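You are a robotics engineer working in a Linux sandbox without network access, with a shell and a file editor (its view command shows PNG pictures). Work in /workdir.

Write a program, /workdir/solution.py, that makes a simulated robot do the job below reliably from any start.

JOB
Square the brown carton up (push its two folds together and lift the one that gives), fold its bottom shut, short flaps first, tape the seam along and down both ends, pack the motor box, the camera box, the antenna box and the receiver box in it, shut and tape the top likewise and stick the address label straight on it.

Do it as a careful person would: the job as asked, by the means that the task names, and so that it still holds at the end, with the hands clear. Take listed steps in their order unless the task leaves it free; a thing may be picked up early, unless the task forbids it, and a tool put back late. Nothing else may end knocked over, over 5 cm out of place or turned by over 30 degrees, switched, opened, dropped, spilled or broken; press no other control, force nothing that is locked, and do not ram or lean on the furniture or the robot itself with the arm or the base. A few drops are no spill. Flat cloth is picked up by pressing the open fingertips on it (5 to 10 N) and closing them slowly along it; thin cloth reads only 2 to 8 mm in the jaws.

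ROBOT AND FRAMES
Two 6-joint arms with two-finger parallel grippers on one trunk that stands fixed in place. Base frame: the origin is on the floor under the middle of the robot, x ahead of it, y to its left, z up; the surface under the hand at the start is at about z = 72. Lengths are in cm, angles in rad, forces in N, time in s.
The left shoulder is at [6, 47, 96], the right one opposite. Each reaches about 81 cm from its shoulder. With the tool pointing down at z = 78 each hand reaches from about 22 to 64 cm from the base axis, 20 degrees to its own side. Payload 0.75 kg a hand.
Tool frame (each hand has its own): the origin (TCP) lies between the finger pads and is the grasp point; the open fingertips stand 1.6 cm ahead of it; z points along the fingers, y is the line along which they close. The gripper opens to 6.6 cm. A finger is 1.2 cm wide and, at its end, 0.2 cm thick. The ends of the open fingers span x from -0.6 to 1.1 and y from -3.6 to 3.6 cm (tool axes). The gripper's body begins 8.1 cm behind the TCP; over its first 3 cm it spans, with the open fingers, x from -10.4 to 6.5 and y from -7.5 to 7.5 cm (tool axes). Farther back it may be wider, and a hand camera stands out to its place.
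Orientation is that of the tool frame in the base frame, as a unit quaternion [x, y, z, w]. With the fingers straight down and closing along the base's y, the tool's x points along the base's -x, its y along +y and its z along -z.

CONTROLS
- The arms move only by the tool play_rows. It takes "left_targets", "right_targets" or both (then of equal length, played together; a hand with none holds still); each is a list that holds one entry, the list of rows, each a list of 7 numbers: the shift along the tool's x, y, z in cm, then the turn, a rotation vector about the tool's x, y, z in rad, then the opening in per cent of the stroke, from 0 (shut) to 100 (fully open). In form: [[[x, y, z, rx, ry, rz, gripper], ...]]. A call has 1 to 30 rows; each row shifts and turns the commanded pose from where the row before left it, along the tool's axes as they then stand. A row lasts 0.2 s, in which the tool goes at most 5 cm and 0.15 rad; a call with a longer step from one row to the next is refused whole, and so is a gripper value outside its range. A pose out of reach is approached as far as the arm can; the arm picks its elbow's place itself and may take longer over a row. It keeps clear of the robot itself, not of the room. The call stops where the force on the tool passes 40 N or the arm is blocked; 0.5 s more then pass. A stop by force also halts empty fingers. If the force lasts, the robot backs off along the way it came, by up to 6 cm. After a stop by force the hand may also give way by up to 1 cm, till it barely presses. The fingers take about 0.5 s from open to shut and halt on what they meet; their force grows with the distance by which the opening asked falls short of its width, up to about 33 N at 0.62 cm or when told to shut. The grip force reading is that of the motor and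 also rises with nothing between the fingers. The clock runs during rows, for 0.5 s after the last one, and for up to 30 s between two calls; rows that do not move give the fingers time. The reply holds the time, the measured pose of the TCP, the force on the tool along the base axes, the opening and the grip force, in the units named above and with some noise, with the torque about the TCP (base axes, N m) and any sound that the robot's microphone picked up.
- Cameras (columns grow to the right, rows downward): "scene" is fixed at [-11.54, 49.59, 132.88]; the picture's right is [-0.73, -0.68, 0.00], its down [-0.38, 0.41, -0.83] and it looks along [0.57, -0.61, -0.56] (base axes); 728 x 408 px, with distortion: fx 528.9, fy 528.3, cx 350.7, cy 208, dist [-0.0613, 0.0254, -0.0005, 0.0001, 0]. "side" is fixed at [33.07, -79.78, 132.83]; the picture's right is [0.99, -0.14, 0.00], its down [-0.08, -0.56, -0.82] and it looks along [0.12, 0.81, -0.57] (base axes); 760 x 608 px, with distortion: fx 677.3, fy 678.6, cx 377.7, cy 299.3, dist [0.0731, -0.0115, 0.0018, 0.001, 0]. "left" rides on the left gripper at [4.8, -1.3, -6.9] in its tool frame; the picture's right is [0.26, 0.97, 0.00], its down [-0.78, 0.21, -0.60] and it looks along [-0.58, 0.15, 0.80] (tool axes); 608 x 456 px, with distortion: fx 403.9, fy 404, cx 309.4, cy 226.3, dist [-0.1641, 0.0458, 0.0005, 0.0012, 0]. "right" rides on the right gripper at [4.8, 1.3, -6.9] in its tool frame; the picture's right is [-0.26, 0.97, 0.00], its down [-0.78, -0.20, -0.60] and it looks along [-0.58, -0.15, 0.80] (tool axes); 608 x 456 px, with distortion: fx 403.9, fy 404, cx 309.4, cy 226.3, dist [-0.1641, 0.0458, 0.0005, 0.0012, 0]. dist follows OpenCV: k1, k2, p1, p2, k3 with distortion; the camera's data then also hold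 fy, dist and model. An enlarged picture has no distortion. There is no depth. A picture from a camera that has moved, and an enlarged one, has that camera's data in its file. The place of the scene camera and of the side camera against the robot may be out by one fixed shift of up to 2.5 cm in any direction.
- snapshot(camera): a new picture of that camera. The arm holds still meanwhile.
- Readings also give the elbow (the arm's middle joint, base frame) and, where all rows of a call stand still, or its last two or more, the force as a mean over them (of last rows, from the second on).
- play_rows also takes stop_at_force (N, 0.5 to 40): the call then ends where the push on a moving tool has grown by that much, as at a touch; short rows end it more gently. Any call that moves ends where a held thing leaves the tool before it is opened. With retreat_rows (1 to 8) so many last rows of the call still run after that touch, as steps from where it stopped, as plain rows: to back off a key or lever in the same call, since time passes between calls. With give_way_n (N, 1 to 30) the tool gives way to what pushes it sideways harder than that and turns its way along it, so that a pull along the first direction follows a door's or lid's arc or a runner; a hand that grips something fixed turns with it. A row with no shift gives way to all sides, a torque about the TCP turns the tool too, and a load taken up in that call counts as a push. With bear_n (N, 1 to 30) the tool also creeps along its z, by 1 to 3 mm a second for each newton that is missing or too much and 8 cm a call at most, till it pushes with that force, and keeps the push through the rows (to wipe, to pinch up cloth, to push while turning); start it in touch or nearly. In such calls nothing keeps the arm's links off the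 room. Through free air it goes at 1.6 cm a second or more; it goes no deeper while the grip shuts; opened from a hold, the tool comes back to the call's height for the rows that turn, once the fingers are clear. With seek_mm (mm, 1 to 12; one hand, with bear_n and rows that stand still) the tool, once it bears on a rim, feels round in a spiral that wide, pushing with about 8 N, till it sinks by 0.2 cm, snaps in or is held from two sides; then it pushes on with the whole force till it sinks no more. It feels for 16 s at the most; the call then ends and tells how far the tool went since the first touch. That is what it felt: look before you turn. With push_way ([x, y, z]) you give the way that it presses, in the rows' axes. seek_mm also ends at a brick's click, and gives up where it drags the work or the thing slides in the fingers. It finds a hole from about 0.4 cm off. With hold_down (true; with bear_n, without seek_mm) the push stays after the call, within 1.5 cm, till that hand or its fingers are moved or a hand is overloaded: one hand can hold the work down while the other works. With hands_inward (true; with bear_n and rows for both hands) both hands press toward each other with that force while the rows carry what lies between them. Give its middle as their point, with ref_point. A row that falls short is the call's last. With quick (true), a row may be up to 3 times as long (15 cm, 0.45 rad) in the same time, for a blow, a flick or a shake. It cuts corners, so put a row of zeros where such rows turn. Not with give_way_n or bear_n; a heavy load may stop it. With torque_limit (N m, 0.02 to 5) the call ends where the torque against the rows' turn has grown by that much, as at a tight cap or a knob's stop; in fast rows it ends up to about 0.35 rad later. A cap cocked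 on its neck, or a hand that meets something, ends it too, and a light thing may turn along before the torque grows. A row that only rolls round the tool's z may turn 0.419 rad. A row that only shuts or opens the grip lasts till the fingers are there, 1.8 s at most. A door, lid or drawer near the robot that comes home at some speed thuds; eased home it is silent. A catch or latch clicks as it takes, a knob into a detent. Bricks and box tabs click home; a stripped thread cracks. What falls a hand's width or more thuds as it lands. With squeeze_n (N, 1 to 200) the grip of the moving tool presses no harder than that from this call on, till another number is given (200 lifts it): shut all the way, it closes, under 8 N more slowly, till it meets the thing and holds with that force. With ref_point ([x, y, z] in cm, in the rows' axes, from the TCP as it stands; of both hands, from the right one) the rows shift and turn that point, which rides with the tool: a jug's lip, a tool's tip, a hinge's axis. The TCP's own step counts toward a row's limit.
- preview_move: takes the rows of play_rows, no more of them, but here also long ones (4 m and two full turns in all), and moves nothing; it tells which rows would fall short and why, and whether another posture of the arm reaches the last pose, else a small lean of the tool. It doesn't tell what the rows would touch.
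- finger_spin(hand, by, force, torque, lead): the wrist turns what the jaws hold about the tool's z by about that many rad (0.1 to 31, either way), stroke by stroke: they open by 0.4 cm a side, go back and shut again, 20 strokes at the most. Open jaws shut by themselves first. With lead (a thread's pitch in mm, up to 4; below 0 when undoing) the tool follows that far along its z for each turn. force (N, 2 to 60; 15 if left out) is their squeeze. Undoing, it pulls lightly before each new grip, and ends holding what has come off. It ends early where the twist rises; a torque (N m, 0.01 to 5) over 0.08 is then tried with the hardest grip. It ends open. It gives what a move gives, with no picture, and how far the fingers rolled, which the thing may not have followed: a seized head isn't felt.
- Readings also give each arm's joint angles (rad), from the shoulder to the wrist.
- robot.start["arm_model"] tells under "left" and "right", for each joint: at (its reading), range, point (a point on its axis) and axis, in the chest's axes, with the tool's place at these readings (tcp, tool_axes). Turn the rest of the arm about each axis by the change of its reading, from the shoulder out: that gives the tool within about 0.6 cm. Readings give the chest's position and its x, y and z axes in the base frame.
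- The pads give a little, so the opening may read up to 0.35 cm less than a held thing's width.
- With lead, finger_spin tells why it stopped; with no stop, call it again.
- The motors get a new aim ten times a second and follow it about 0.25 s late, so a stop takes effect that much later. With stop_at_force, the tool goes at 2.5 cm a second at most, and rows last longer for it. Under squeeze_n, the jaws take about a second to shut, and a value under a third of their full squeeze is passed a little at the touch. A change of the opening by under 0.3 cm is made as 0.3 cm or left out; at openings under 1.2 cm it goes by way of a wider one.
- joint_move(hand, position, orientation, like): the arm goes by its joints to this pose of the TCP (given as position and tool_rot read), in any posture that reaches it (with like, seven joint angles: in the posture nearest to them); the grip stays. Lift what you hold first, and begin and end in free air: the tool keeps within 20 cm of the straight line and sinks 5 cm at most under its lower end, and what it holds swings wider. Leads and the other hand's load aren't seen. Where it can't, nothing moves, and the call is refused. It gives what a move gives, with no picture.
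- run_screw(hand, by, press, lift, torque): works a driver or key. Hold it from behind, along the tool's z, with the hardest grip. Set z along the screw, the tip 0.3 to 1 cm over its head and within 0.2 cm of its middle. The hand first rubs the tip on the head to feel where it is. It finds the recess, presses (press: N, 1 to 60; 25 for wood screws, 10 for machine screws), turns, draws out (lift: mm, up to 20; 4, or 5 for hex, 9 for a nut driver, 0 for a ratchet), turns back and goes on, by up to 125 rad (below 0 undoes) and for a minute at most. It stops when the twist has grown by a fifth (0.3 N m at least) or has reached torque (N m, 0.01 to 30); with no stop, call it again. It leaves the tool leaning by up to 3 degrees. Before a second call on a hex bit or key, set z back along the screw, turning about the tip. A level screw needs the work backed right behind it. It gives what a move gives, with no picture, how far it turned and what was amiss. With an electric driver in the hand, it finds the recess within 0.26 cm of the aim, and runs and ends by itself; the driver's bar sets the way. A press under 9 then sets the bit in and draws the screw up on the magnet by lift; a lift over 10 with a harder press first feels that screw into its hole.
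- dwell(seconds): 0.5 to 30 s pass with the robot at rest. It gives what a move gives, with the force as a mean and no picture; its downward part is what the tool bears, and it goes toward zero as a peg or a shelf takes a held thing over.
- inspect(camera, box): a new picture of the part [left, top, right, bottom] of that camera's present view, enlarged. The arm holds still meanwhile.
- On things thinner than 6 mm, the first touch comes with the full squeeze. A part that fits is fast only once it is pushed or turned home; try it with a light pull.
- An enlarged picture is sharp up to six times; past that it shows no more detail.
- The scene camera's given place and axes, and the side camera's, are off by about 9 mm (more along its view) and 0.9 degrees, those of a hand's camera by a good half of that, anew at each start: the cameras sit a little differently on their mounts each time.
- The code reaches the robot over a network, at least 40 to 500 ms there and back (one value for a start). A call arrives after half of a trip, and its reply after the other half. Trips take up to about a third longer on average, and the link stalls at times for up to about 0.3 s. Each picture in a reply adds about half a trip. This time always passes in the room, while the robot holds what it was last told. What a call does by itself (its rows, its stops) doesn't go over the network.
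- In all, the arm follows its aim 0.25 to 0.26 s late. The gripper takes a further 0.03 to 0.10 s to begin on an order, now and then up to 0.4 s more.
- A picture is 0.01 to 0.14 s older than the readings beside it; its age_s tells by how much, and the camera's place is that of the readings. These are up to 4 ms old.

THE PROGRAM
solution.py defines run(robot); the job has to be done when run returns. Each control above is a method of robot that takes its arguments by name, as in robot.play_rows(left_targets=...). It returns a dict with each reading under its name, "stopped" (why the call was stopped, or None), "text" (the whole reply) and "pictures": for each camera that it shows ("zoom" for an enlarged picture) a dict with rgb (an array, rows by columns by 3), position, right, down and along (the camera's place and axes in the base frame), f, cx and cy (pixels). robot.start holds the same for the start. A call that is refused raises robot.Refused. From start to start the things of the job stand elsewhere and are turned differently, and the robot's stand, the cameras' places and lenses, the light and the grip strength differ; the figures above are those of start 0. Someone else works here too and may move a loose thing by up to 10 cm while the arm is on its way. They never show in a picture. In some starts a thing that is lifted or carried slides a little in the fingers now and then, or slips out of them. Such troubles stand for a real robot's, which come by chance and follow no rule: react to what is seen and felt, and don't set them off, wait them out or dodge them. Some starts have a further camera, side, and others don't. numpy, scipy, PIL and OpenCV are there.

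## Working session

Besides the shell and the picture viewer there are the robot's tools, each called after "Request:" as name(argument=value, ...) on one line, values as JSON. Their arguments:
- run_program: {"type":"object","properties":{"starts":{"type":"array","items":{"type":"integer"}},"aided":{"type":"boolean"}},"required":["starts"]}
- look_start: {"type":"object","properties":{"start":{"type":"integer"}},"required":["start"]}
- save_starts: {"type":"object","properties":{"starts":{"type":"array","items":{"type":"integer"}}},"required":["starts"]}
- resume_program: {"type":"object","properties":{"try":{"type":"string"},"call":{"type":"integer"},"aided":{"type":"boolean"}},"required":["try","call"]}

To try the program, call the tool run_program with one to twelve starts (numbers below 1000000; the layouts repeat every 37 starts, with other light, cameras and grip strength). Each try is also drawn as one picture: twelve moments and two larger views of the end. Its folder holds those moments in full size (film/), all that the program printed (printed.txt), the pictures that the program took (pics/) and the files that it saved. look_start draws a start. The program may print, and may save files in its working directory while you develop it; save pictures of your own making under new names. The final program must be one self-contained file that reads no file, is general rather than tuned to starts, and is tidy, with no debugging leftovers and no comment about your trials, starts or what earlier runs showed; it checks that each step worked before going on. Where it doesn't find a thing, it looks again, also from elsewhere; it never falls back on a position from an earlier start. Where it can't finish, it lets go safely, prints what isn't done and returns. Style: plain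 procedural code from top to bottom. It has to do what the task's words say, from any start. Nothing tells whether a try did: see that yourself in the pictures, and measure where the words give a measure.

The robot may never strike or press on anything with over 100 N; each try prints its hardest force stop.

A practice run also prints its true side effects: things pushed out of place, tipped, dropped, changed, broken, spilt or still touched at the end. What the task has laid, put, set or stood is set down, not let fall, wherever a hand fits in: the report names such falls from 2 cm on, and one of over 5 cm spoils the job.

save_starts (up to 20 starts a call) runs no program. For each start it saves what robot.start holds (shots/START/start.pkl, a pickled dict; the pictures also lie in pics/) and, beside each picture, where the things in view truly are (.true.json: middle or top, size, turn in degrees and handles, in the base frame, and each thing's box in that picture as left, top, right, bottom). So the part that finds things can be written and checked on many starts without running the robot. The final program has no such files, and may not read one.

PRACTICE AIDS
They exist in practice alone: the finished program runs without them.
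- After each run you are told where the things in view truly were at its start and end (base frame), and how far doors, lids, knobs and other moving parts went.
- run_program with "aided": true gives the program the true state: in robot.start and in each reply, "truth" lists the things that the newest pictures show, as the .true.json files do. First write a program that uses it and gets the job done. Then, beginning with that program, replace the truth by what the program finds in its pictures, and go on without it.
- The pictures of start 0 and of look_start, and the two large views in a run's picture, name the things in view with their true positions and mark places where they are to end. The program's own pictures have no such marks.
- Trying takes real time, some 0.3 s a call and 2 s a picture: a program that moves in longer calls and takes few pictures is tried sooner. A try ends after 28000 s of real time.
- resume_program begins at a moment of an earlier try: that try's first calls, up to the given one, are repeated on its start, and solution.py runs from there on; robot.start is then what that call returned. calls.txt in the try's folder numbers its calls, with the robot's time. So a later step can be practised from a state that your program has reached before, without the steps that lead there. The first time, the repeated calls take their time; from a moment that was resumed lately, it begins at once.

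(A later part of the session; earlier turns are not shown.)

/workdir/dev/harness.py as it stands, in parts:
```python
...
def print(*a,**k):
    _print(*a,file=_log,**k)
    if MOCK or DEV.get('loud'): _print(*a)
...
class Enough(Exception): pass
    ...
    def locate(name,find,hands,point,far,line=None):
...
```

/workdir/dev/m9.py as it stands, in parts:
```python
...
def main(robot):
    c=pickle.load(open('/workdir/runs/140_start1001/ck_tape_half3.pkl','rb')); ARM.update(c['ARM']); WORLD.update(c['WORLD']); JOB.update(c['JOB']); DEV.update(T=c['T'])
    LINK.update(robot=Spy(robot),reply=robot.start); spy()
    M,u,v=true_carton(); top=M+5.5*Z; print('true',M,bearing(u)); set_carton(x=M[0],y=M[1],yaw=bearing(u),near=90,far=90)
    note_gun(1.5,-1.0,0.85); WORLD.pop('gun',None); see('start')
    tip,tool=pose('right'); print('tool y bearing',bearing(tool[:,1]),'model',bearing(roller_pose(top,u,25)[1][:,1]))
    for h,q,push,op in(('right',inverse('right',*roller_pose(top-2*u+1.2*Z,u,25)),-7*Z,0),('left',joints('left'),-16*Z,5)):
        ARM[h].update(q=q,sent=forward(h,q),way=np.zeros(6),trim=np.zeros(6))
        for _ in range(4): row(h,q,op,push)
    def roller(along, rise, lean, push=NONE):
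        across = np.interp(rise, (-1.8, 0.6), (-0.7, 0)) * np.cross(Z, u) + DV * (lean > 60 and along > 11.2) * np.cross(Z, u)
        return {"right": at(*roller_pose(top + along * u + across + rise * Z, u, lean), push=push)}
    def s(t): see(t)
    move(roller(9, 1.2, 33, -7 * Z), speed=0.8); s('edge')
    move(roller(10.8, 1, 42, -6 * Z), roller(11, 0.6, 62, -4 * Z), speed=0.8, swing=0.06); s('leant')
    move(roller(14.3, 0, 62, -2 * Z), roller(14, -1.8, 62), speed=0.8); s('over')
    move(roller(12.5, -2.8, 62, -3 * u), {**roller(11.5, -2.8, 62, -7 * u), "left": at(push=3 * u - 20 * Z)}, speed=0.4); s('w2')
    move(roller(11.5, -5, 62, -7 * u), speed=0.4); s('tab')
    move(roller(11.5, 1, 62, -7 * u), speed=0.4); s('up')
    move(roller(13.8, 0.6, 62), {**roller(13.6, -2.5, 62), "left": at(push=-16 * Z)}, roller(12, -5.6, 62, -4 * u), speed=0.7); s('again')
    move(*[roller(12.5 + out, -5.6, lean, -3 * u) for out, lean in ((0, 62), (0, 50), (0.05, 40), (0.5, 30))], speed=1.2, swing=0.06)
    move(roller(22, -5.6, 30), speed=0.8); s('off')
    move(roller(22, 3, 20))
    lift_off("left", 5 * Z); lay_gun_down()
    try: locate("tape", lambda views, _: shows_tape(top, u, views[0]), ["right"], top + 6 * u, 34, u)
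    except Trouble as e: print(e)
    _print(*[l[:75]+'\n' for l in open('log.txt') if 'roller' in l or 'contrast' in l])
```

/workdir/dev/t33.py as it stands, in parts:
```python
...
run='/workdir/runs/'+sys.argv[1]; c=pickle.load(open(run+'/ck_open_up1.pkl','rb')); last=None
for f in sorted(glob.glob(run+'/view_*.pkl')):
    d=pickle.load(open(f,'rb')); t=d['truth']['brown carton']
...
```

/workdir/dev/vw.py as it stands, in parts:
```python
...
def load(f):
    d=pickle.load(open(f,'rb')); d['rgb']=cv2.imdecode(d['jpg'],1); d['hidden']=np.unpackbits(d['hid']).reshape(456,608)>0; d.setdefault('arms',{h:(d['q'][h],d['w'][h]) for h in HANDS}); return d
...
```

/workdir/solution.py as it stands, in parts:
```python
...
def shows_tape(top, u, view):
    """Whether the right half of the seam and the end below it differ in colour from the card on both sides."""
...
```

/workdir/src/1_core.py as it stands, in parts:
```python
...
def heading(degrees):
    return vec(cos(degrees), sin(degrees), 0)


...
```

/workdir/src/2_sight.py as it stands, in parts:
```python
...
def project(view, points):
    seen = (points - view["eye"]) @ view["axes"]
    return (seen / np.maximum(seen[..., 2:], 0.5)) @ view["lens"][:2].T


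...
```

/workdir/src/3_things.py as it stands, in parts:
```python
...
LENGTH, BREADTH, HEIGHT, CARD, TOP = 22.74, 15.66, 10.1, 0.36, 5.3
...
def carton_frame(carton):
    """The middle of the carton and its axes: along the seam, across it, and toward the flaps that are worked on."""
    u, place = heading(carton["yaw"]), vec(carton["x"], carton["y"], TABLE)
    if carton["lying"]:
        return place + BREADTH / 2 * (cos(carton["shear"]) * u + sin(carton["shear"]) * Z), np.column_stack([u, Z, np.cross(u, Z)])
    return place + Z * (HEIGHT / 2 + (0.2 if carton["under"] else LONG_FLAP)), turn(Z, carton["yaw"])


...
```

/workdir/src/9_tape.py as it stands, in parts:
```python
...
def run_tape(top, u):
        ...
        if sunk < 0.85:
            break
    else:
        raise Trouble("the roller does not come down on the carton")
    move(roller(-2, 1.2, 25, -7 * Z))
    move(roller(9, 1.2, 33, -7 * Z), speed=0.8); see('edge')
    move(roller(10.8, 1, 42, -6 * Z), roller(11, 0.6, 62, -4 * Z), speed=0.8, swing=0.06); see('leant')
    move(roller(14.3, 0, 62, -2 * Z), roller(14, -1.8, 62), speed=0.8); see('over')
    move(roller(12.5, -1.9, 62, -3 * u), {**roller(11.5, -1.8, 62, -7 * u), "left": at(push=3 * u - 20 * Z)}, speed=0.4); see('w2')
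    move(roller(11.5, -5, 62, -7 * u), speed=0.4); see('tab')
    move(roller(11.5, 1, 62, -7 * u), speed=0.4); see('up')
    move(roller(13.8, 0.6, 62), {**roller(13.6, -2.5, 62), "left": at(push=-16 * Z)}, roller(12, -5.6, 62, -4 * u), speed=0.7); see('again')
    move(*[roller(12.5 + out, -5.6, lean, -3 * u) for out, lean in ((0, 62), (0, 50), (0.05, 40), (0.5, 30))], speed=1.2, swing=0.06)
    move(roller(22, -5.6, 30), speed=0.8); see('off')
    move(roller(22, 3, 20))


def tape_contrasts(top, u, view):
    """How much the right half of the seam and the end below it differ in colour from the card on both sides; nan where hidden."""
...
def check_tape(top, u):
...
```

```bash
cd /workdir; cat dev/ex; ls -t dev | head -20; cat dev/tapes.py; cat dev/tabs.py; sed -n 1,200p src/2_sight.py
```

```text
#!/bin/bash
# ex script.py : run a script in the sources' own namespace
cd /workdir/dev; python3 -c "
exec(open('ld.py').read())
exec(compile(open('$1').read().replace('from ld import *',''),'$1','exec'))" "${@:2}"
tsq.py
m8.py
m9.py
tsn.py
tvs.py
m0.py
o2.txt
o1.txt
t46.py
tabs.png
tabs.py
tapes.png
tapes.py
ends.png
ends.py
t45.py
t44.py
mk
fin.py
t43.py
import sys,glob,cv2,json,numpy as np
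rows=[]
for d in sorted(glob.glob(f'/workdir/runs/{sys.argv[1]}_start*')):
    if len(sys.argv)>2 and d.split('start')[1] not in sys.argv[2:]: continue
    fs=sorted(glob.glob(d+'/pics/*.png'),key=lambda f:int(f.split('/')[-1].split('_')[0])); ims=[]
    n=[int(f.split('/')[-1].split('_')[0]) for f in fs]; prev=False
    for i,f in enumerate(fs):
        if i<3 or 'right' not in f: prev=False; continue
        j=json.load(open(f[:-3]+'json'))
        alone=not(i+1<len(fs) and n[i+1]==n[i]+1) and n[i-1]!=n[i]-1
        good=alone and j['along'][1]>0.45 and j['position'][1]<-25 and j['position'][2]>100 and ((n[i]-n[i-1]>=19 and 'right' in fs[i-1]) or prev)
        prev=good
        if good:
            im=cv2.imread(f); R=np.array([j['right'],j['down'],j['along']]); pos=np.array(j['position'])
            gaze=np.array(j['along'])
            im=cv2.resize(im,(256,192),interpolation=cv2.INTER_AREA); cv2.putText(im,d.split('start')[1]+' '+str(n[i]),(4,14),0,0.5,(0,255,255),1); ims.append(im)
    if ims: rows.append(ims)
N=max(map(len,rows)); N=min(N,6)
cv2.imwrite('/workdir/dev/tapes.png',np.vstack([np.hstack((r+[r[0]*0]*N)[:N] if len(r)<=N else r[:2]+r[-(N-2):]) for r in rows])); print([len(r) for r in rows])
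import sys,glob,cv2,json,numpy as np
rows=[]
for d in sorted(glob.glob(f'/workdir/runs/{sys.argv[1]}_start*')):
    if len(sys.argv)>2 and d.split('start')[1] not in sys.argv[2:]: continue
    fs=sorted(glob.glob(d+'/pics/*.png'),key=lambda f:int(f.split('/')[-1].split('_')[0])); ims=[]
    n=[int(f.split('/')[-1].split('_')[0]) for f in fs]
    for i,f in enumerate(fs):
        if i<3 or 'right' not in f: continue
        j=json.load(open(f[:-3]+'json'))
        alone=not(i+1<len(fs) and n[i+1]==n[i]+1) and n[i-1]!=n[i]-1
        if alone and j['along'][1]>0.45 and j['position'][1]<-25 and j['position'][2]>100 and n[i]-n[i-1]>=19 and 'right' in fs[i-1]:
            im=cv2.imread(f); R=np.array([j['right'],j['down'],j['along']]); pos=np.array(j['position'])
            K=np.array([[j['f'],0,j['cx']],[0,j['fy'],j['cy']],[0,0,1]]); im=cv2.undistort(im,K,np.array(j['dist'],float))
            sight=R.T@np.linalg.solve(K,[330,150,1.]); sight/=np.linalg.norm(sight)
            # virtual upright camera
            hsv=cv2.cvtColor(cv2.GaussianBlur(im,(0,0),1.5),cv2.COLOR_BGR2HSV); m=((hsv[...,0]>6)&(hsv[...,0]<24)&(hsv[...,1]>0.84*np.percentile(hsv[40:260,200:430,1],98))).astype(np.uint8); m[300:]=0; m[:,:130]=0; m[:,500:]=0
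            c,l,st,_=cv2.connectedComponentsWithStats(cv2.erode(m,None)); k=1+st[1:,4].argmax(); ys,xs=np.nonzero(l==k)
            rays=R.T@np.linalg.solve(K,np.vstack([xs,ys,xs*0+1.])); rays/=np.linalg.norm(rays,axis=0)
            z=rays[:,np.argsort(rays[2])[:max(20,len(xs)//20)]].mean(1); z/=np.linalg.norm(z); x=np.cross(z,[0,0,1]); x/=np.linalg.norm(x); V=np.array([x,np.cross(z,x),z])
            K2=np.array([[380,0,80],[0,520,70],[0,0,1]]); H=K2@V@R.T@np.linalg.inv(K)
            im=cv2.warpPerspective(im,H,(160,170),flags=cv2.INTER_CUBIC); im=np.clip(im*(150/np.percentile(im[...,2],60)),0,255).astype(np.uint8)
            cv2.putText(im,d.split('start')[1]+' '+str(n[i]),(2,12),0,0.4,(255,255,255),1); ims.append(im)
    rows+=ims
rows+=[rows[0]*0]*(-len(rows)%8)
cv2.imwrite('/workdir/dev/tabs.png',np.vstack([np.hstack(rows[i:i+8]) for i in range(0,len(rows),8)]))
# ---------------------------------------------------------------- pictures

LENS = {hand: vec(4.76, 1.26 * SIDE[hand], -8.52) for hand in HANDS}


def picture(hand):
    """A picture of a hand's camera without distortion, with the readings that belong to it."""
    shot = LINK["robot"].snapshot(camera=hand)["pictures"][hand]
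    lens = np.array([[shot["f"], 0, shot["cx"]], [0, shot.get("fy", shot["f"]), shot["cy"]], [0, 0, 1]])
    rgb = cv2.undistort(shot["rgb"], lens, np.asarray(shot.get("dist", np.zeros(5)), float))
    axes = Rotation.from_matrix(np.column_stack([shot["right"], shot["down"], shot["along"]])).as_matrix()
    view = dict(hand=hand, rgb=rgb, lens=lens, read=(read_joints(hand), np.asarray(shot["position"], float), axes),
                arms={arm: (read_joints(arm), width(arm)) for arm in HANDS})
    place(view, ARM[hand]["offset"], ARM[hand]["mount"])
    hide_arms(view, 14 if "white" in ARM[hand] else 30)
    return view


def hide_arms(view, margin):
    parts = [body(hand, q + ARM[hand]["offset"], opening) for hand, (q, opening) in view["arms"].items()]
    own = HANDS.index(view["hand"])
    view["hidden"] = cover(view, parts[own][:2] + parts[own][7:], margin) | cover(view, parts[1 - own], margin // 2)


def place(view, offset, mount):
    """Work out where the camera truly was, given the joints' offsets and the error of its mount."""
    q, eye, axes = view["read"]
    read_tip, read_tool = forward(view["hand"], q)
    tip, tool = forward(view["hand"], q + offset)
    view["eye"] = tip + tool @ (read_tool.T @ (eye - read_tip) + mount[:3])
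    view["axes"] = tool @ read_tool.T @ axes @ cv2.Rodrigues(mount[3:])[0]


def project(view, points):
    seen = (points - view["eye"]) @ view["axes"]
    return (seen / np.maximum(seen[..., 2:], 0.5)) @ view["lens"][:2].T


def rays(view, pixels):
    return np.column_stack([pixels, np.ones(len(pixels))]) @ np.linalg.inv(view["lens"]).T @ view["axes"].T


def cover(view, shapes, margin=0, scale=1.0):
    """A mask of the pixels that convex sets of points cover."""
    mask = np.zeros([round(side * scale) for side in view["rgb"].shape[:2]], np.uint8)
    for points in shapes:
        points = points[(points - view["eye"]) @ view["axes"][:, 2] > 0.5]
        if len(points) > 2:
            pixels = np.clip((project(view, points) + 0.5) * scale - 0.5, -4000, 4000)
            cv2.fillConvexPoly(mask, cv2.convexHull(np.round(pixels * 8).astype(np.int32)), 1, shift=3)
    return cv2.dilate(mask, np.ones((2 * margin + 1,) * 2, np.uint8)) > 0 if margin else mask > 0


# ---------------------------------------------------------------- calibration

def landmarks(view):
    grey = cv2.resize(cv2.cvtColor(view["rgb"], cv2.COLOR_RGB2GRAY), None, fx=2, fy=2, interpolation=cv2.INTER_CUBIC)
    mask = cv2.resize((~view["hidden"]).astype(np.uint8), grey.shape[::-1], interpolation=cv2.INTER_NEAREST)
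    marks, looks = cv2.SIFT_create(1500, contrastThreshold=0.02).detectAndCompute(grey, mask)
    if len(marks) < 2:
        return np.zeros((0, 3)), None
    pixels = (np.array([mark.pt for mark in marks]) - 0.75) / 2
    return rays(view, pixels) @ view["axes"], looks


def crossing(eyes0, rays0, eyes1, rays1):
    """Where pairs of rays come nearest, and by what angle they miss each other."""
    rays0, rays1 = (r / np.linalg.norm(r, axis=1, keepdims=True) for r in (rays0, rays1))
    base, normal = eyes1 - eyes0, np.cross(rays0, rays1)
    square = (normal**2).sum(1) + 1e-9
    depth = (np.cross(base, rays1) * normal).sum(1) / square
    spread = np.sqrt((np.cross(base, rays0)**2).sum(1) + (np.cross(base, rays1)**2).sum(1))
    return eyes0 + rays0 * depth[:, None], (base * normal).sum(1) / spread


def pair_landmarks(views):
    """Rows of (first view, second view, ray in the first, ray in the second) for landmarks seen twice."""
    marks, pairs = [landmarks(view) for view in views], []
    for i, j in itertools.combinations(range(len(views)), 2):
        if marks[i][1] is None or marks[j][1] is None or norm(views[i]["eye"] - views[j]["eye"]) < 3:
            continue
        alike = np.array([(a.queryIdx, a.trainIdx) for a, b in cv2.BFMatcher().knnMatch(marks[i][1], marks[j][1], k=2)
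                          if a.distance < 0.72 * b.distance], int).reshape(-1, 2)
        first, second = marks[i][0][alike[:, 0]], marks[j][0][alike[:, 1]]
        points, miss = crossing(views[i]["eye"], first @ views[i]["axes"].T, views[j]["eye"], second @ views[j]["axes"].T)
        likely = (np.abs(miss) < 0.14) & (np.abs(points[:, 2] - TABLE - 10) < 35) & (points[:, 0] > 10)
        if likely.sum() >= 10:
            first, second = first[likely], second[likely]
            fits = cv2.findEssentialMat(first[:, :2], second[:, :2], np.eye(3), cv2.RANSAC, 0.999, 0.003)[1]
            if fits is not None and fits.sum() >= 10:
                kept = np.flatnonzero(fits)
                pairs += [(i, j, *first[k], *second[k]) for k in kept[::1 + len(kept) // 120]]
    return np.array(pairs).reshape(-1, 8)


def calibrate(views):
    """Find the joints' offsets and the cameras' mount errors that make all views agree.

    Returns the landmarks' places, or None where the pictures do not settle it.
    """
    pairs = pair_landmarks(views)
    if len(pairs) < 150:
        return None
    i, j = pairs[:, :2].astype(int).T
    usual = np.tile(np.r_[np.radians([0.7, 0.7, 0.9, 2.5, 2.5, 2.5]), [0.5] * 3, [0.009] * 3], 2)

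    def cross(x):
        for view in views:
            errors = (x * usual).reshape(2, 2, 6)[HANDS.index(view["hand"])]
            place(view, *errors)
        eyes, axes = (np.array([view[key] for view in views]) for key in ("eye", "axes"))
        return crossing(eyes[i], np.einsum("nij,nj->ni", axes[i], pairs[:, 2:5]), eyes[j], np.einsum("nij,nj->ni", axes[j], pairs[:, 5:]))

    x = np.zeros(24)
    for noise in (0.05, 0.02, 0.008, 0.004, 0.002, 0.0015):
        def misfit(x):
            miss = cross(x)[1] / noise
            return np.r_[np.sign(miss) * np.sqrt(np.log1p(miss**2)), x]
        x = least_squares(misfit, x, method="lm", max_nfev=150).x
    points, miss = cross(x)
    good = np.abs(miss) < 0.003
    if good.mean() < 0.6:
        return None
    for hand, (offset, mount) in zip(HANDS, (x * usual).reshape(2, 2, 6)):
        ARM[hand]["q"] = ARM[hand]["q"] + offset - ARM[hand]["offset"]
        ARM[hand].update(offset=offset, mount=mount)
    for view in views:
        hide_arms(view, 14)
    for hand in HANDS:
        shades = np.vstack([shade(view)[~view["hidden"][::2, ::2]] for view in views if view["hand"] == hand])
        ARM[hand]["white"] = np.median(shades[(shades[:, 2] > 70) & (np.hypot(*shades.T[:2]) < 0.25)], axis=0)
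    return points[good]


# ---------------------------------------------------------------- matching shapes to colours

# hue, its spread either way (degrees) and the least strength, in the plane of log(red/green) and log(blue/green)
COLOURS = dict(brown=(-55, 16, 0.23), orange=(-57, 22, 0.3), red=(-4, 20, 0.17), yellow=(-81, 14, 0.28),
               green=(-147, 26, 0.13), blue=(130, 30, 0.28))


def shade(view):
    """A half-size picture of log(red/green), log(blue/green) and brightness."""
    red, green, blue = cv2.split(cv2.resize(view["rgb"].astype(np.float32), None, fx=0.5, fy=0.5, interpolation=cv2.INTER_AREA) + 5)
    return np.dstack([np.log(red / green), np.log(blue / green), (red + green + blue) / 3])


def filled(likeness, span):
    """A colour's map with the print and glare filled in that lie between patches less than a span of pixels apart."""
    _, patches, stats, _ = cv2.connectedComponentsWithStats((likeness > 0.2).astype(np.uint8))
    mask = (patches > 0) & (stats[patches, cv2.CC_STAT_AREA] >= 5)
    count, groups = cv2.connectedComponents(cv2.dilate(mask.astype(np.uint8), np.ones((span, span), np.uint8)))
    inside = np.full(likeness.shape, -1, np.float32)
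    for group in range(1, count):
        cv2.fillConvexPoly(inside, cv2.convexHull(np.argwhere(mask & (groups == group))[:, ::-1].astype(np.int32)), 0.6)
    return np.maximum(likeness, inside)


def solid(likeness):
    """A colour's map with everything filled in that it encloses."""
    outlines, _ = cv2.findContours((likeness > 0).astype(np.uint8), cv2.RETR_EXTERNAL, cv2.CHAIN_APPROX_SIMPLE)
    inside = cv2.drawContours(np.zeros(likeness.shape, np.uint8), outlines, -1, 1, cv2.FILLED)
    return np.where(cv2.erode(inside, np.ones((3, 3), np.uint8)), 1, likeness)


def tint(view, colour):
    """From -1 to 1, how much each pixel of the half-size picture has a colour; 0 where an arm hides it."""
    if colour not in view:
        white = ARM[view["hand"]]["white"]
        a, b, light = np.moveaxis(shade(view) - white * (1, 1, 0), -1, 0)
        strength = np.hypot(a, b)
        if colour.endswith(" box"):
            likeness = filled(tint(view, colour[:-4]), 51 if "close" in view else 21)
        elif colour == "carton":
            likeness = solid(tint(view, "brown"))
        elif colour in COLOURS:
            hue, spread, least = COLOURS[colour]
            off = np.abs(wrap(np.degrees(np.arctan2(b, a)) - hue))
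            likeness = np.minimum.reduce([(spread - off) / 5, (strength / least - 1) * 3, (light - 16) / 5])
        elif colour == "white":
            likeness = np.minimum((light / white[2] - 0.85) * 5, (0.19 - strength) * 15)
        else:
            likeness = np.minimum((0.68 - light / white[2]) * 8, (0.4 - strength) * 10)
        view[colour] = (np.clip(likeness, -1, 1) * ~view["hidden"][::2, ::2]).astype(np.float32)
    return view[colour]


def agreement(views, layers):
    """The sum of the tints under coloured shapes, listed from front to back, and the number of pixels that show."""
    total = count = 0
    for view in views:
        free = ~view["hidden"][::2, ::2]
        for colour, shapes in layers:
            mask = cover(view, shapes, scale=0.5) & free
            total, count, free = total + tint(view, colour)[mask].sum(), count + np.count_nonzero(mask), free & ~mask
    return total, count


def fit(views, model, guesses, steps, bonus=0.0):
    """The values for which a model's shapes best cover their colours, and their mean tint there.
```

```bash
cd /workdir; cat dev/ld.py; cat dev/tvs.py; cat dev/tsq.py | head -40
```

```text
"load the sources as one namespace: from ld import *"
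import glob,pickle,json,sys,time
for _f in sorted(glob.glob('/workdir/src/[0-9]*.py')): exec(compile(open(_f).read(),_f,'exec'),globals())
np.set_printoptions(precision=2,suppress=True,linewidth=200)
def things(s):
    T={}
    for f in sorted(glob.glob(f'/workdir/shots/{s}/pics/*.true.json')):
        for t in json.load(open(f))['things']: T[t['name']]=t
    return T
class Still:
    def __init__(s,r): s.start=r
    def snapshot(s,camera): return s.start
def plates(c):
    out=[]
    for f in carton_faces(c):
        a,b=f[1]-f[0],f[3]-f[0]; ax=np.column_stack([unit(a),unit(b),unit(np.cross(a,b))]); out.append(block(f.mean(0),ax,(norm(a),norm(b),0.36)))
    return out
PN=['Nw','Nf','Nu','Rw','Rf','Ru','Fw','Ff','Fu','Lw','Lf','Lu']; BN=['f-','f+','rail','lens','D405','wrist','arm','load']
def touch(hand,tip,tool,opening,c,skip=1.5):
    ARM.setdefault(hand,dict(load=None)); q=inverse(hand,tip,tool)
    if q is None: return 'None'
    best=[]
    for n,part in zip(BN,body(hand,q,opening)):
        if n[0]=='f': part=part[(tip-part)@tool[:,2]>skip]
        best+=[(distance(part,p).min(),n,m) for p,m in zip(plates(c),PN)]
    f=min(b for b in best if b[1][0]=='f'); r=min(b for b in best if b[1][0]!='f')
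    return 'e%.2f q6 %.1f %s/%s %.1f %s/%s %.1f'%(ease(hand,q),q[5],f[1],f[2],f[0],r[1],r[2],r[0])
def report(tag,stage,c,skip=1.5):
    qs={h:inverse(h,*stage[h][:2]) for h in stage}
    t=[touch(h,*stage[h][:2],stage[h][2] or 0,c,skip) for h in stage]
    print(tag,' | '.join(t),'| apart %.1f'%apart(qs,{h:stage[h][2] or 0 for h in HANDS}) if len(qs)==2 and all(q is not None for q in qs.values()) else '')
def CART(x=39.5,y=-10,yaw=-90,**k): return {**dict(x=x,y=y,yaw=yaw,lying=False,shear=90,**UNFOLDED),**k}
import sys,re,glob,numpy as np
np.set_printoptions(precision=2,suppress=True,linewidth=200)
R=[]
for pat in sys.argv[1:]:
  for f in sorted(glob.glob(f'/workdir/runs/{pat}_*/log.txt')):
    cur=None
    for l in open(f):
        l=l.strip()
        if l.startswith('CHECKPOINT'): step=l.split()[1]; cur=None
        m=re.search(r'carton +x +(\S+) y +(\S+) yaw +(\S+).*err \[(.*?)\] yaw (\S+)',l)
        if m: car=[float(m[1]),float(m[2]),float(m[3])]; err=[float(x) for x in m[4].split()]+[float(m[5])]
        if l.startswith('hung'): cur=dict(run=f.split('/')[3].replace('_start','/'),step=step[-1],c=[],car=car,err=err); R.append(cur); continue
        if cur is None: continue
        m=re.match(r'(down|edge|leant|over|w2|tab|up|again|off) t=.*uvz \[(.*?)\] swivel (\S+) \((\S+)\).*off model \[(.*?)\]',l)
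        if m: cur[m[1]]=np.array(m[2].split(),float); cur[m[1]+'_sw']=float(m[3])-float(m[4]); cur[m[1]+'_om']=np.array(m[5].split(),float)
        m=re.match(r'contrast \[(.*?)\]',l)
        if m: cur['c'].append(min(map(float,m[1].split() or [0])))
R=[r for r in R if 'off' in r]
for k in 'down edge leant over w2 tab up again'.split():
    a=np.array([r[k] for r in R]); print(k.ljust(6),'mean',a.mean(0),'sd',a.std(0),'min',a.min(0),'max',a.max(0))
print(len(R))
for r in sorted(R,key=lambda r:-max(abs(r[k][1]) for k in('tab','up','w2')))[:14]:
    print(r['run'],r['step'],'v',[float(r[k][1]) for k in 'down edge leant over w2 tab up again'.split()],'upz',r['up'][2],'car',r['car'],'err',r['err'],'c',r['c'][3:6])
print('low')
for r in R:
    if min(r['c'][:5] or [0])<0.1: print(r['run'],r['step'],'v',[float(r[k][1]) for k in 'down edge leant over w2 tab up again'.split()],'z',[float(r[k][2]) for k in 'down edge w2 tab up again'.split()],r['c'][:8])
for s in '1234':
    print(s,np.array([[r[k][1] for k in 'down edge leant over w2 tab up again'.split()] for r in R if r['step']==s]).mean(0))
import sys,re,glob,collections,numpy as np
R=[]
for pat in sys.argv[1:]:
  for f in sorted(glob.glob(f'/workdir/runs/{pat}_*/log.txt')):
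    cur=None;heard=''
    for l in open(f):
        l=l.strip()
        if l.startswith('CHECKPOINT'): step=l.split()[1]; cur=None
        if l.startswith('hung'): cur=dict(run=f.split('/')[3].replace('_start','/'),step=step[-1],c=[],h={}); R.append(cur); heard=''; continue
        if cur is None: continue
        if 'heard' in l: heard+=''.join(w[0] for w in re.findall('rip|snap',l))
        m=re.match(r'(down|edge|leant|over|w2|tab|up|again|off) t=.*uvz \[(.*?)\]',l)
        if m: cur[m[1]]=np.array(m[2].split(),float); cur['h'][m[1]]=heard; heard=''
        m=re.match(r'contrast \[(.*?)\]',l)
        if m: cur['c'].append(min(map(float,m[1].split() or [0])))
R=[r for r in R if 'off' in r and abs(r['w2'][1])<3 and r['w2'][2]<-3 and len(r['c'])>4 and min(r['c'][:3])>0.1]
for top in (0,1):
    C=collections.defaultdict(list)
    for r in R:
        if (r['step'] in '34')==top: C['|'.join(r['h'][k] for k in('over','w2','tab','up','again','off'))+(' BAD' if r['c'][3]<0.1 else '')].append((r['w2'][2],r['tab'][2],r['up'][2]))
    print('top' if top else 'bottom')
    for k,v in sorted(C.items(),key=lambda kv:-len(kv[1])): print('  ',k.ljust(26),len(v),np.mean(v,0).round(1))
g=[r['c'] for r in R if r['c'][3]>0.1]
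print(np.percentile([c[3]/c[4] for c in g],[0,5,50,95,100]).round(2),np.percentile([c[3]/c[2] for c in g],[0,5,50,95,100]).round(2),np.percentile([c[4]/c[2] for c in g],[0,5,50,95,100]).round(2),np.percentile([c[4] for c in g],[0,5,50]),np.percentile([c[2] for c in g],[0,5,50]))
```

```bash
cd /workdir; cat > dev/t47.py <<'P'
import re
rows=[]
for d in sorted(sum([glob.glob(f'/workdir/runs/{r}_start*') for r in (136,137,138,140)],[])):
    fs=sorted(glob.glob(d+'/view_*.pkl')); prev=0
    for f in fs:
        n=int(f[-8:-4]); gap=n-prev; prev=n
        if gap<19: continue
        v=pickle.load(open(f,'rb'))
        if v['hand']!='right' or 'carton' not in v['job'] or 'hung' not in v['job']: continue
        c=v['job']['carton']; top=carton_frame(c)[0]+5.5*Z; u=heading(c['yaw'])
        if u[1]>0: u=-u
        if (v['eye']-top)@u<LENGTH/2+6: continue
        if 'gun' not in v['WORLD']: continue
        v['rgb']=cv2.imdecode(v['jpg'],1); v['hidden']=np.unpackbits(v['hid'])[:v['rgb'].shape[0]*v['rgb'].shape[1]].reshape(v['rgb'].shape[:2])>0
        k=tape_contrasts(top,u,v)
        rows.append((d.split('/')[-1].replace('_start','/'),n,k))
print(len(rows))
def score(k): return k.min()/max(0.045,0.13*k.max())
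print('nan',sum(not np.isfinite(r[2]).all() for r in rows))
for r in sorted([r for r in rows if np.isfinite(r[2]).all()],key=lambda r:score(r[2]))[:40]: print(r[0],r[1],r[2],'%.2f'%score(r[2]))
for r in [r for r in rows if not np.isfinite(r[2]).all()][:10]: print(r)
P
time dev/ex t47.py
```

```text
134
nan 0
138/33 708 [0.23 0.03 0.02 0.   0.   0.   0.  ] 0.01
138/33 838 [0.64 0.02 0.   0.33 0.29 0.26 0.25] 0.01
138/33 1004 [0.67 0.63 0.01 0.01 0.   0.   0.  ] 0.03
137/25 646 [0.69 0.01 0.   0.4  0.33 0.32 0.31] 0.05
136/18 313 [0.64 0.58 0.52 0.02 0.   0.09 0.27] 0.05
136/33 320 [0.67 0.01 0.59 0.43 0.29 0.27 0.25] 0.06
136/18 378 [0.64 0.58 0.51 0.12 0.01 0.02 0.26] 0.08
137/31 645 [0.66 0.01 0.01 0.23 0.19 0.18 0.18] 0.08
138/33 772 [0.63 0.01 0.01 0.21 0.28 0.26 0.26] 0.10
136/31 377 [0.65 0.62 0.53 0.08 0.01 0.02 0.49] 0.10
136/31 443 [0.65 0.63 0.54 0.35 0.02 0.01 0.45] 0.13
136/31 510 [0.65 0.61 0.53 0.17 0.01 0.02 0.47] 0.17
136/31 313 [0.65 0.62 0.53 0.06 0.02 0.02 0.53] 0.22
138/67 585 [0.68 0.63 0.59 0.15 0.15 0.14 0.13] 1.47
138/7 228 [0.67 0.63 0.6  0.18 0.15 0.14 0.13] 1.53
138/67 275 [0.67 0.64 0.61 0.17 0.15 0.14 0.13] 1.54
137/31 344 [0.65 0.63 0.54 0.24 0.16 0.16 0.14] 1.61
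138/67 672 [0.68 0.63 0.59 0.19 0.16 0.15 0.14] 1.64
138/7 628 [0.68 0.63 0.59 0.24 0.18 0.17 0.15] 1.67
137/31 264 [0.64 0.62 0.57 0.2  0.17 0.14 0.15] 1.72
138/67 361 [0.65 0.62 0.58 0.18 0.17 0.15 0.15] 1.74
137/31 559 [0.68 0.63 0.62 0.2  0.18 0.17 0.17] 1.88
138/7 313 [0.68 0.64 0.61 0.22 0.19 0.17 0.17] 1.93
136/15 243 [0.64 0.59 0.54 0.21 0.18 0.17 0.16] 1.96
136/15 529 [0.67 0.59 0.56 0.19 0.18 0.18 0.17] 1.97
136/15 324 [0.64 0.59 0.53 0.2  0.17 0.17 0.17] 2.01
137/31 710 [0.66 0.63 0.6  0.33 0.22 0.19 0.18] 2.04
140/1009 350 [0.7  0.67 0.65 0.25 0.23 0.21 0.2 ] 2.22
136/15 614 [0.66 0.6  0.55 0.24 0.21 0.2  0.19] 2.23
136/11 540 [0.69 0.63 0.58 0.25 0.22 0.21 0.2 ] 2.25
137/34 532 [0.71 0.68 0.63 0.23 0.22 0.21 0.22] 2.26
136/11 624 [0.68 0.63 0.58 0.27 0.23 0.21 0.21] 2.30
137/34 317 [0.68 0.64 0.6  0.26 0.23 0.22 0.21] 2.35
136/11 315 [0.66 0.61 0.58 0.25 0.21 0.21 0.2 ] 2.36
136/19 224 [0.73 0.7  0.68 0.28 0.23 0.23 0.23] 2.36
137/35 282 [0.63 0.59 0.53 0.28 0.22 0.2  0.2 ] 2.45
136/11 227 [0.66 0.61 0.58 0.25 0.24 0.22 0.21] 2.51
137/34 614 [0.71 0.68 0.62 0.26 0.24 0.24 0.23] 2.53
138/19 252 [0.71 0.68 0.68 0.28 0.25 0.24 0.24] 2.54
137/35 369 [0.63 0.58 0.51 0.26 0.24 0.21 0.21] 2.54
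real	0m5.014s
user	0m4.742s
sys	0m0.184s
```

```bash
cd /workdir; cat > dev/t48.py <<'P'
ims=[]
for r,n in (('138_start33',708),('138_start33',772),('138_start33',838),('138_start33',1004),('137_start25',646),('136_start33',320),('137_start31',645),('136_start31',313),('136_start31',443)):
    v=pickle.load(open(f'/workdir/runs/{r}/view_{n:04d}.pkl','rb'))
    c=v['job']['carton']; top=carton_frame(c)[0]+5.5*Z; u=heading(c['yaw'])
    if u[1]>0: u=-u
    im=cv2.imdecode(v['jpg'],1)[...,::-1].copy()
    for p in [top+a*u for a in(0,5,9)]+[top+LENGTH/2*u-d*Z for d in (0.9,1.7,2.5,3.3)]:
        cv2.circle(im,tuple(int(x) for x in project(v,p)),2,(0,255,0),-1)
    im=im[:320,100:520].copy(); cv2.putText(im,f'{r} {n}',(4,14),0,0.5,(0,255,255),1); ims.append(im)
cv2.imwrite('/workdir/dev/o.png',np.vstack([np.hstack(ims[i:i+3]) for i in (0,3,6)]))
P
dev/ex t48.py; grep -n "contrast\|TROUBLE\|CHECKPOINT tape" runs/137_start25/log.txt | tail -22;  grep -n "contrast\|TROUBLE\|CHECKPOINT tape" runs/136_start33/log.txt | sed -n 8,24p
```

```text
101:   contrast [0.3  0.31]
152:CHECKPOINT tape_half3 call 505 t=1049.4 real=972
172:   contrast [0.7  0.71]
173:   contrast [0.66 0.67]
174:   contrast [0.64 0.64]
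175:   contrast [0.33 0.32]
176:   contrast [0.31]
178:CHECKPOINT tape_half4 call 560 t=1153.6 real=1061
205:   contrast [0.69 0.7 ]
206:   contrast [0.01 0.01]
207:   contrast [0.58 0.59]
208:   contrast [0.02 0.01]
209:   contrast [0.21 0.2 ]
210:   contrast [0.02 0.01]
211:   contrast [0.21 0.2 ]
212:   contrast [0.02 0.01]
213:TROUBLE 1345.0 call 651 tape_half:1864 > locate:1011 the tape is not to be seen
237:   contrast [0.7  0.71]
238:   contrast [0.66 0.67]
239:   contrast [0.63 0.64]
240:   contrast [0.34 0.34]
241:   contrast [0.31]
97:   contrast [0.67 0.68]
98:   contrast [0.01 0.01]
99:   contrast [0.55 0.56]
100:   contrast [0.   0.01]
101:   contrast [0.09 0.09]
102:   contrast [0.01 0.01]
103:   contrast [0.09 0.09]
104:   contrast [0.01 0.01]
105:TROUBLE 689.5 call 327 tape_half:1862 > locate:1010 the tape is not to be seen
129:   contrast [0.67 0.67]
130:   contrast [0.63 0.63]
131:   contrast [0.59 0.58]
132:   contrast [0.35 0.36]
133:   contrast [0.25 0.26]
182:TROUBLE 1160.3 call 564 fold_flaps:1659 > centre_carton:1567 > bring_carton:1555 > twist_carton:1518 > reach:492 > travel:2352 > travel:474 no free way for the arms
204:TROUBLE 1439.3 call 669 fold_flaps:1669 the flaps do not stay folded
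211:TROUBLE 1474.7 call 684 fold_flaps:1659 > centre_carton:1567 > bring_carton:1555 > twist_carton:1518 > reach:492 > travel:2352 > travel:474 no free way for the arms
```

View /workdir/dev/o.png

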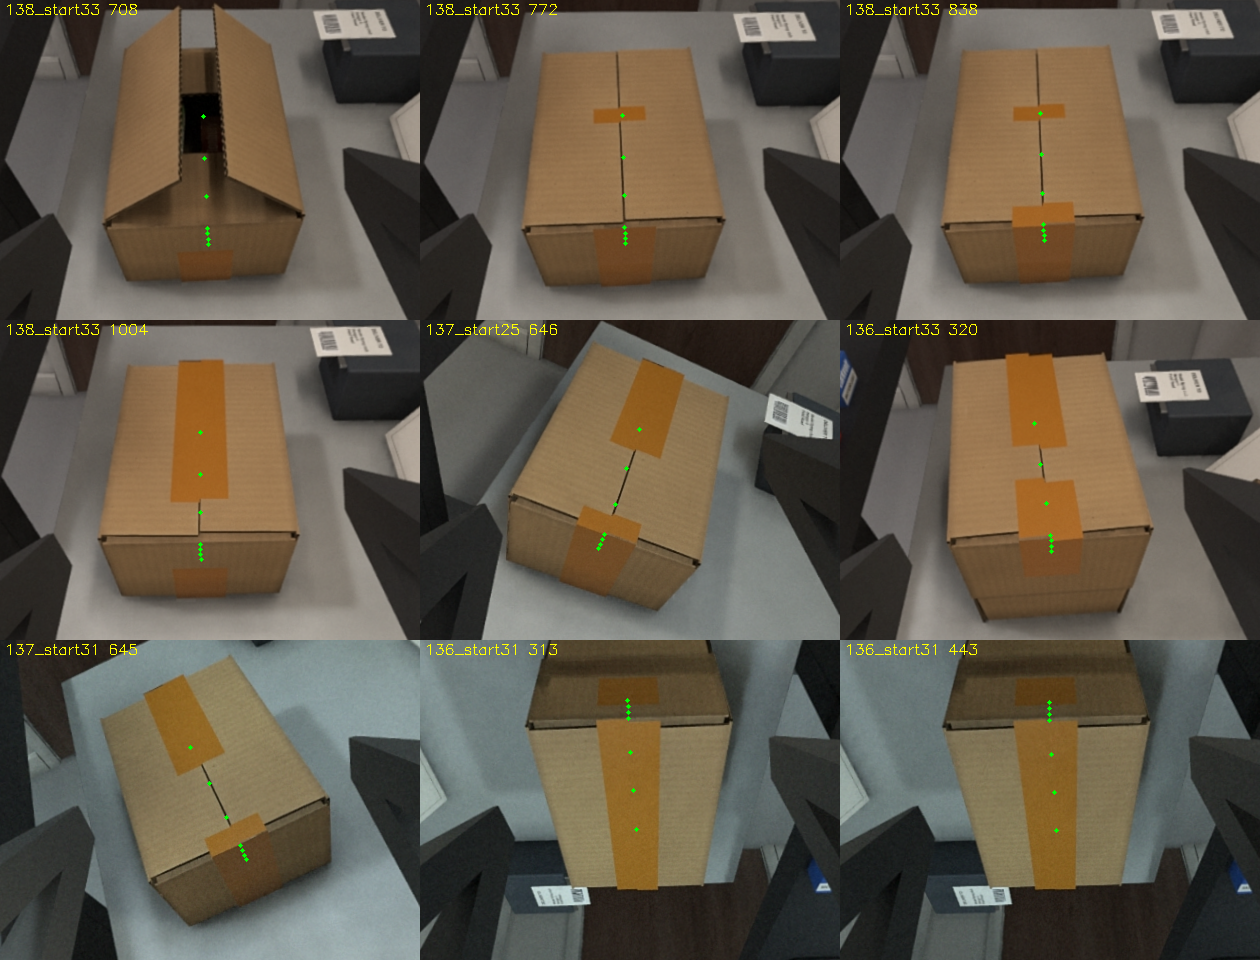

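```bash
cd /workdir; python3 - <<'P'
s=open('dev/m9.py').read()
s=s.replace('DV=0.5','DV=0').replace('roller(12.5, -2.8, 62','roller(12.5, -1.9, 62').replace('roller(11.5, -2.8, 62','roller(11.5, -1.8, 62')
s=s.replace('try: locate("tape", lambda views, _: shows_tape(top, u, views[0]), ["right"], top + 6 * u, 34, u)','try: check_tape(top,u)')
s=s.replace("if 'roller' in l or 'contrast' in l","if 'roller' in l or 'contrast' in l or 'heard' in l")
open('dev/m9.py','w').write(s)
P
dev/mk dev/m9.py
```

```text
20:19:46
```

Request:
resume_program(try="139_start1001", call=489, aided=true)

```text
start 1001: the program ran to its end; ended at 1024 s after 27 calls; force stops 0; side effects: none; picture: runs/146_start1001/film.png
truly, at the start (base frame, cm): brown carton middle [41.5, -11.5, 72.2], turned -90.0 degrees; motor box middle [30.5, 19.5, 74.0], turned -86.0 degrees; brown carton inside top [37.0, -11.5, 79.8], turned -90.0 degrees; camera box middle [28.0, 12.7, 73.8], turned 6.0 degrees; antenna box middle [42.2, 23.3, 73.4], turned 20.0 degrees; receiver box middle [47.1, 4.9, 73.2], turned 104.0 degrees; address label middle [51.8, 17.0, 79.5], turned -90.0 degrees; brown carton back wall middle [41.5, -26.5, 73.1], turned to 178.0 degrees (shut 90.0, open 0.0); brown carton back bottom flap middle [32.6, -26.5, 73.1], turned to 0.0 degrees (shut 90.0, open 0.0); brown carton front bottom flap middle [32.6, -11.5, 72.2], turned to 0.0 degrees (shut 90.0, open 0.0); brown carton left wall middle [41.5, -8.0, 72.8], turned to 2.0 degrees (shut 90.0, open 0.0); brown carton left bottom flap middle [33.0, -8.0, 72.8], turned to 0.0 degrees (shut 90.0, open 0.0); brown carton right wall middle [41.5, -30.0, 72.4], turned to 2.0 degrees (shut 90.0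, open 0.0); brown carton right bottom flap middle [33.0, -30.0, 72.4], turned to -0.0 degrees (shut 90.0, open 0.0); brown carton back top flap middle [50.4, -26.5, 73.1], turned to 0.0 degrees (shut 90.0, open 0.0); brown carton front top flap middle [50.4, -11.5, 72.2], turned to 0.0 degrees (shut 90.0, open 0.0)
truly, at the end (base frame, cm): brown carton middle [29.6, -12.5, 77.2], turned 86.0 degrees; address label middle [51.8, 17.0, 79.5], turned -90.0 degrees; brown carton left top flap middle [36.8, -20.3, 81.3], turned to 99.7 degrees (shut 90.0, open 0.0); brown carton left wall middle [36.6, -24.0, 77.2], turned to 89.3 degrees (shut 90.0, open 0.0); brown carton back top flap middle [41.2, -13.1, 82.3], turned to 90.7 degrees (shut 90.0, open 0.0); brown carton front top flap middle [33.5, -12.7, 82.2], turned to 90.8 degrees (shut 90.0, open 0.0); red tape gun middle [46.7, -52.0, 74.9], turned 6.0 degrees; brown carton back wall middle [45.0, -13.3, 77.2], turned to 90.7 degrees (shut 90.0, open 0.0); brown carton right top flap middle [37.8, -5.5, 81.5], turned to 96.7 degrees (shut 90.0, open 0.0); brown carton front bottom flap middle [33.5, -12.7, 72.2], turned to 90.1 degrees (shut 90.0, open 0.0); brown carton right wall middle [38.1, -1.7, 77.2], turned to 89.3 degrees (shut 90.0, open 0.0); label feeder middle [55.6, 17.0, 75.7], turned -90.0 degrees
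truly, parts that move: brown carton back wall turns from 90 (shut) to 0 (open) degrees: 178 at the start, 90.7 to 178 on the way, 90.7 at the end; brown carton back bottom flap turns from 90 (shut) to 0 (open) degrees: 0 at the start, 0 to 0 on the way, 0 at the end; brown carton front bottom flap turns from 90 (shut) to 0 (open) degrees: 0 at the start, 0 to 90.1 on the way, 90.1 at the end; brown carton left wall turns from 90 (shut) to 0 (open) degrees: 2 at the start, 2 to 89.3 on the way, 89.3 at the end; brown carton left bottom flap turns from 90 (shut) to 0 (open) degrees: 0 at the start, 0 to 0 on the way, 0 at the end; brown carton right wall turns from 90 (shut) to 0 (open) degrees: 2 at the start, 2 to 89.3 on the way, 89.3 at the end; brown carton right bottom flap turns from 90 (shut) to 0 (open) degrees: -0 at the start, -0 to -0 on the way, -0 at the end; brown carton back top flap turns from 90 (shut) to 0 (open) degrees: 0 at the start, 0 to 90.7 on the way, 90.7 at the end
  start t=975.3 roller uvz [-2.5  1.   0.6] swivel 0.3 (1.5) play 0.6 off m
       979.8 heard: rip, rip, rip

   edge t=979.8 roller uvz [7.7 0.6 0.7] swivel 0.2 (1.5) play 3.5 off model
       984.0 heard: rip, rip

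   leant t=984.0 roller uvz [ 9.1 -0.3  0.7] swivel -0.4 (1.5) play 3.6 off 
   over t=986.3 roller uvz [12.3 -0.1 -1.9] swivel 0.5 (1.5) play 0.4 off mo
       988.6 heard: snap, rip

   w2 t=988.6 roller uvz [12.   0.7 -4. ] swivel 0.0 (1.5) play -6.1 off mod
       991.1 heard: rip, snap, rip

   tab t=991.1 roller uvz [12.2  1.3 -7. ] swivel -0.1 (1.5) play -6.4 off m
       995.0 heard: rip, snap, rip

   up t=995.0 roller uvz [12.2  1.6 -1.6] swivel 0.1 (1.5) play -8.2 off mod
       998.5 heard: rip, snap, rip

   again t=998.5 roller uvz [12.2  0.6 -7.8] swivel 0.3 (1.5) play -6.4 off 
       1004.7 heard: snap

   off t=1004.7 roller uvz [23.  -0.3 -7.5] swivel 0.2 (1.5) play -6.5 off m
    contrasts [0.66 0.63 0.57 0.31 0.28 0.27 0.25]


END None t 1024.0 calls 27 real 57
```

```bash
cd /workdir; cat > dev/t49.py <<'P'
ims=[]
for r in sys.argv[1:]:
    f=sorted(glob.glob(f'/workdir/runs/{r}/view_*.pkl'))[-1]
    v=pickle.load(open(f,'rb'))
    c=v['job']['carton']; top=carton_frame(c)[0]+5.5*Z; u=heading(c['yaw'])
    if u[1]>0: u=-u
    im=cv2.imdecode(v['jpg'],1)[...,::-1].copy()
    x,y=project(v,top+LENGTH/2*u).astype(int)
    im=cv2.resize(im[y-60:y+70,x-80:x+80],None,fx=3,fy=3,interpolation=cv2.INTER_CUBIC); cv2.putText(im,r,(4,14),0,0.5,(0,255,255),1); ims.append(im)
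cv2.imwrite('/workdir/dev/o.png',np.hstack(ims))
P
dev/ex t49.py 146_start1001 145_start1001 144_start1001; for r in 141 142 143 144 145; do echo $r; grep "roller\|heard" runs/${r}_start1001/log.txt | cut -c1-110 | sed -n 4,14p; done; python3 dev/tsq.py 136 137 138 140 2>&1 | head -30
```

```text
141
      983.9 heard: rip, rip
  leant t=983.9 roller uvz [ 9.1 -0.3  0.7] swivel -0.3 (1.5) play 3.6 off model [-0.4  1.8  1.5] F [ 1. -0.  
      986.2 heard: rip
  over t=986.2 roller uvz [12.3  0.  -1.9] swivel -0.1 (1.5) play 0.2 off model [-0.4  0.4  1.4] F [ 2. -2.  1
      988.6 heard: rip
  w2 t=988.6 roller uvz [12.   0.7 -5. ] swivel -0.3 (1.5) play -6.1 off model [-0.4 -2.2  1.1] F [  6. -20.  
      990.6 heard: snap, rip
  tab t=990.6 roller uvz [12.3  1.4 -7.2] swivel -0.2 (1.5) play -7.0 off model [-0.4 -2.5  1. ] F [  2. -17. 
      994.5 heard: rip, snap, rip
  up t=994.5 roller uvz [12.1  1.9 -1.4] swivel -0.4 (1.5) play -7.5 off model [-0.5 -2.7  0.9] F [ -0. -12. -
      998.0 heard: rip, snap, rip
142
      983.9 heard: rip, rip
  leant t=983.9 roller uvz [ 9.1 -0.3  0.7] swivel -0.3 (1.5) play 3.6 off model [-0.4  1.8  1.5] F [ 1. -0.  
      986.2 heard: rip
  over t=986.2 roller uvz [12.3  0.4 -1.9] swivel 0.6 (1.5) play 0.2 off model [-0.1  0.4  1.4] F [ 2. -2.  1.
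      988.5 heard: rip
  w2 t=988.5 roller uvz [12.3  1.1 -5.1] swivel 0.5 (1.5) play -7.0 off model [-0.1 -2.4  0.9] F [  7. -20.  -
  tab t=990.4 roller uvz [12.1  1.8 -7. ] swivel 0.1 (1.5) play -6.4 off model [-0.3 -2.3  1. ] F [  2. -16.  
  up t=994.4 roller uvz [12.1  2.2 -1.5] swivel -0.0 (1.5) play -7.6 off model [-0.4 -2.8  0.9] F [  0. -12. -
      997.9 heard: snap, rip
  again t=997.9 roller uvz [12.1  1.1 -7.7] swivel 0.1 (1.5) play -6.1 off model [-0.3 -2.1  1.1] F [  1. -10.
      1001.1 heard: snap
143
  more t=997.9 roller uvz [20.1  2.7 -9.6] swivel 4.5 (1.5) play -37.6 off model [ -1.2 -18.7  -1.3] F [ 0.  1
144
145
bottom
   |r||rr||s                  16 [-4.7 -6.7 -0.9]
   |r|r|rr||s                 15 [-4.1 -6.   0.7]
   |r||r|r|s                  8 [-4.7 -6.7 -2. ]
   |r||rr|r|s                 7 [-4.5 -6.4 -1.3]
   |r|r|rr|r|s                5 [-4.2 -6.1 -1.3]
   |sr||rr||s                 5 [-5.  -6.9 -1.3]
   |r||||s                    4 [-4.3 -6.3 -0.2]
   |sr||r|r|s BAD             2 [-5.  -7.2 -2.8]
   |r|r|r|r|s                 1 [-4.  -5.7 -1.1]
   ||sr|rr|r|s                1 [-4.5 -6.5 -1.7]
   ||sr|r|r|s BAD             1 [-4.8 -6.9 -2.5]
   |||r|r|s BAD               1 [-5.3 -7.5 -2.8]
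   |r|r|rrr||s                1 [-4.2 -6.3  0.2]
   ||sr|rr||s                 1 [-4.7 -6.7 -1.7]
   |r|r|r||s                  1 [-4.  -6.   0.7]
   |r||r||s                   1 [-4.5 -6.5 -0.8]
   |||srr||s                  1 [-4.8 -6.8 -1. ]
   |r||rrr||s                 1 [-4.6 -6.4  0.4]
   ||r|rr|r|s                 1 [-4.5 -6.6 -0.7]
top
   |r|rsr|srr||s              10 [-4.1 -6.2  0.6]
   |r|sr|rsrr|sr|s            5 [-5.  -7.1 -1.4]
   |r|sr|srr|sr|s             5 [-4.5 -6.6  0. ]
   |r|sr|srr||s               5 [-4.5 -6.5  0.3]
   |r||||s                    3 [-4.3 -6.4  0.4]
   |r|sr|srr|rsr|s            2 [-4.6 -6.6 -0.6]
   |r|sr|rsr|rsr|s            2 [-4.7 -6.8 -2. ]
   |r|rsr|srr|sr|s            2 [-4.2 -6.2  0.8]
   |r|sr|rsrr|rsr|s           2 [-4.8 -6.8 -0.8]Traceback (most recent call last):
  File "<string>", line 3, in <module>
    exec(compile(open('t49.py').read().replace('from ld import *',''),'t49.py','exec'))
    ~~~~^^^^^^^^^^^^^^^^^^^^^^^^^^^^^^^^^^^^^^^^^^^^^^^^^^^^^^^^^^^^^^^^^^^^^^^^^^^^^^^
  File "t49.py", line 3, in <module>
    f=sorted(glob.glob(f'/workdir/runs/{r}/view_*.pkl'))[-1]
      ~~~~~~~~~~~~~~~~~~~~~~~~~~~~~~~~~~~~~~~~~~~~~~~~~~^^^^
IndexError: list index out of range
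```

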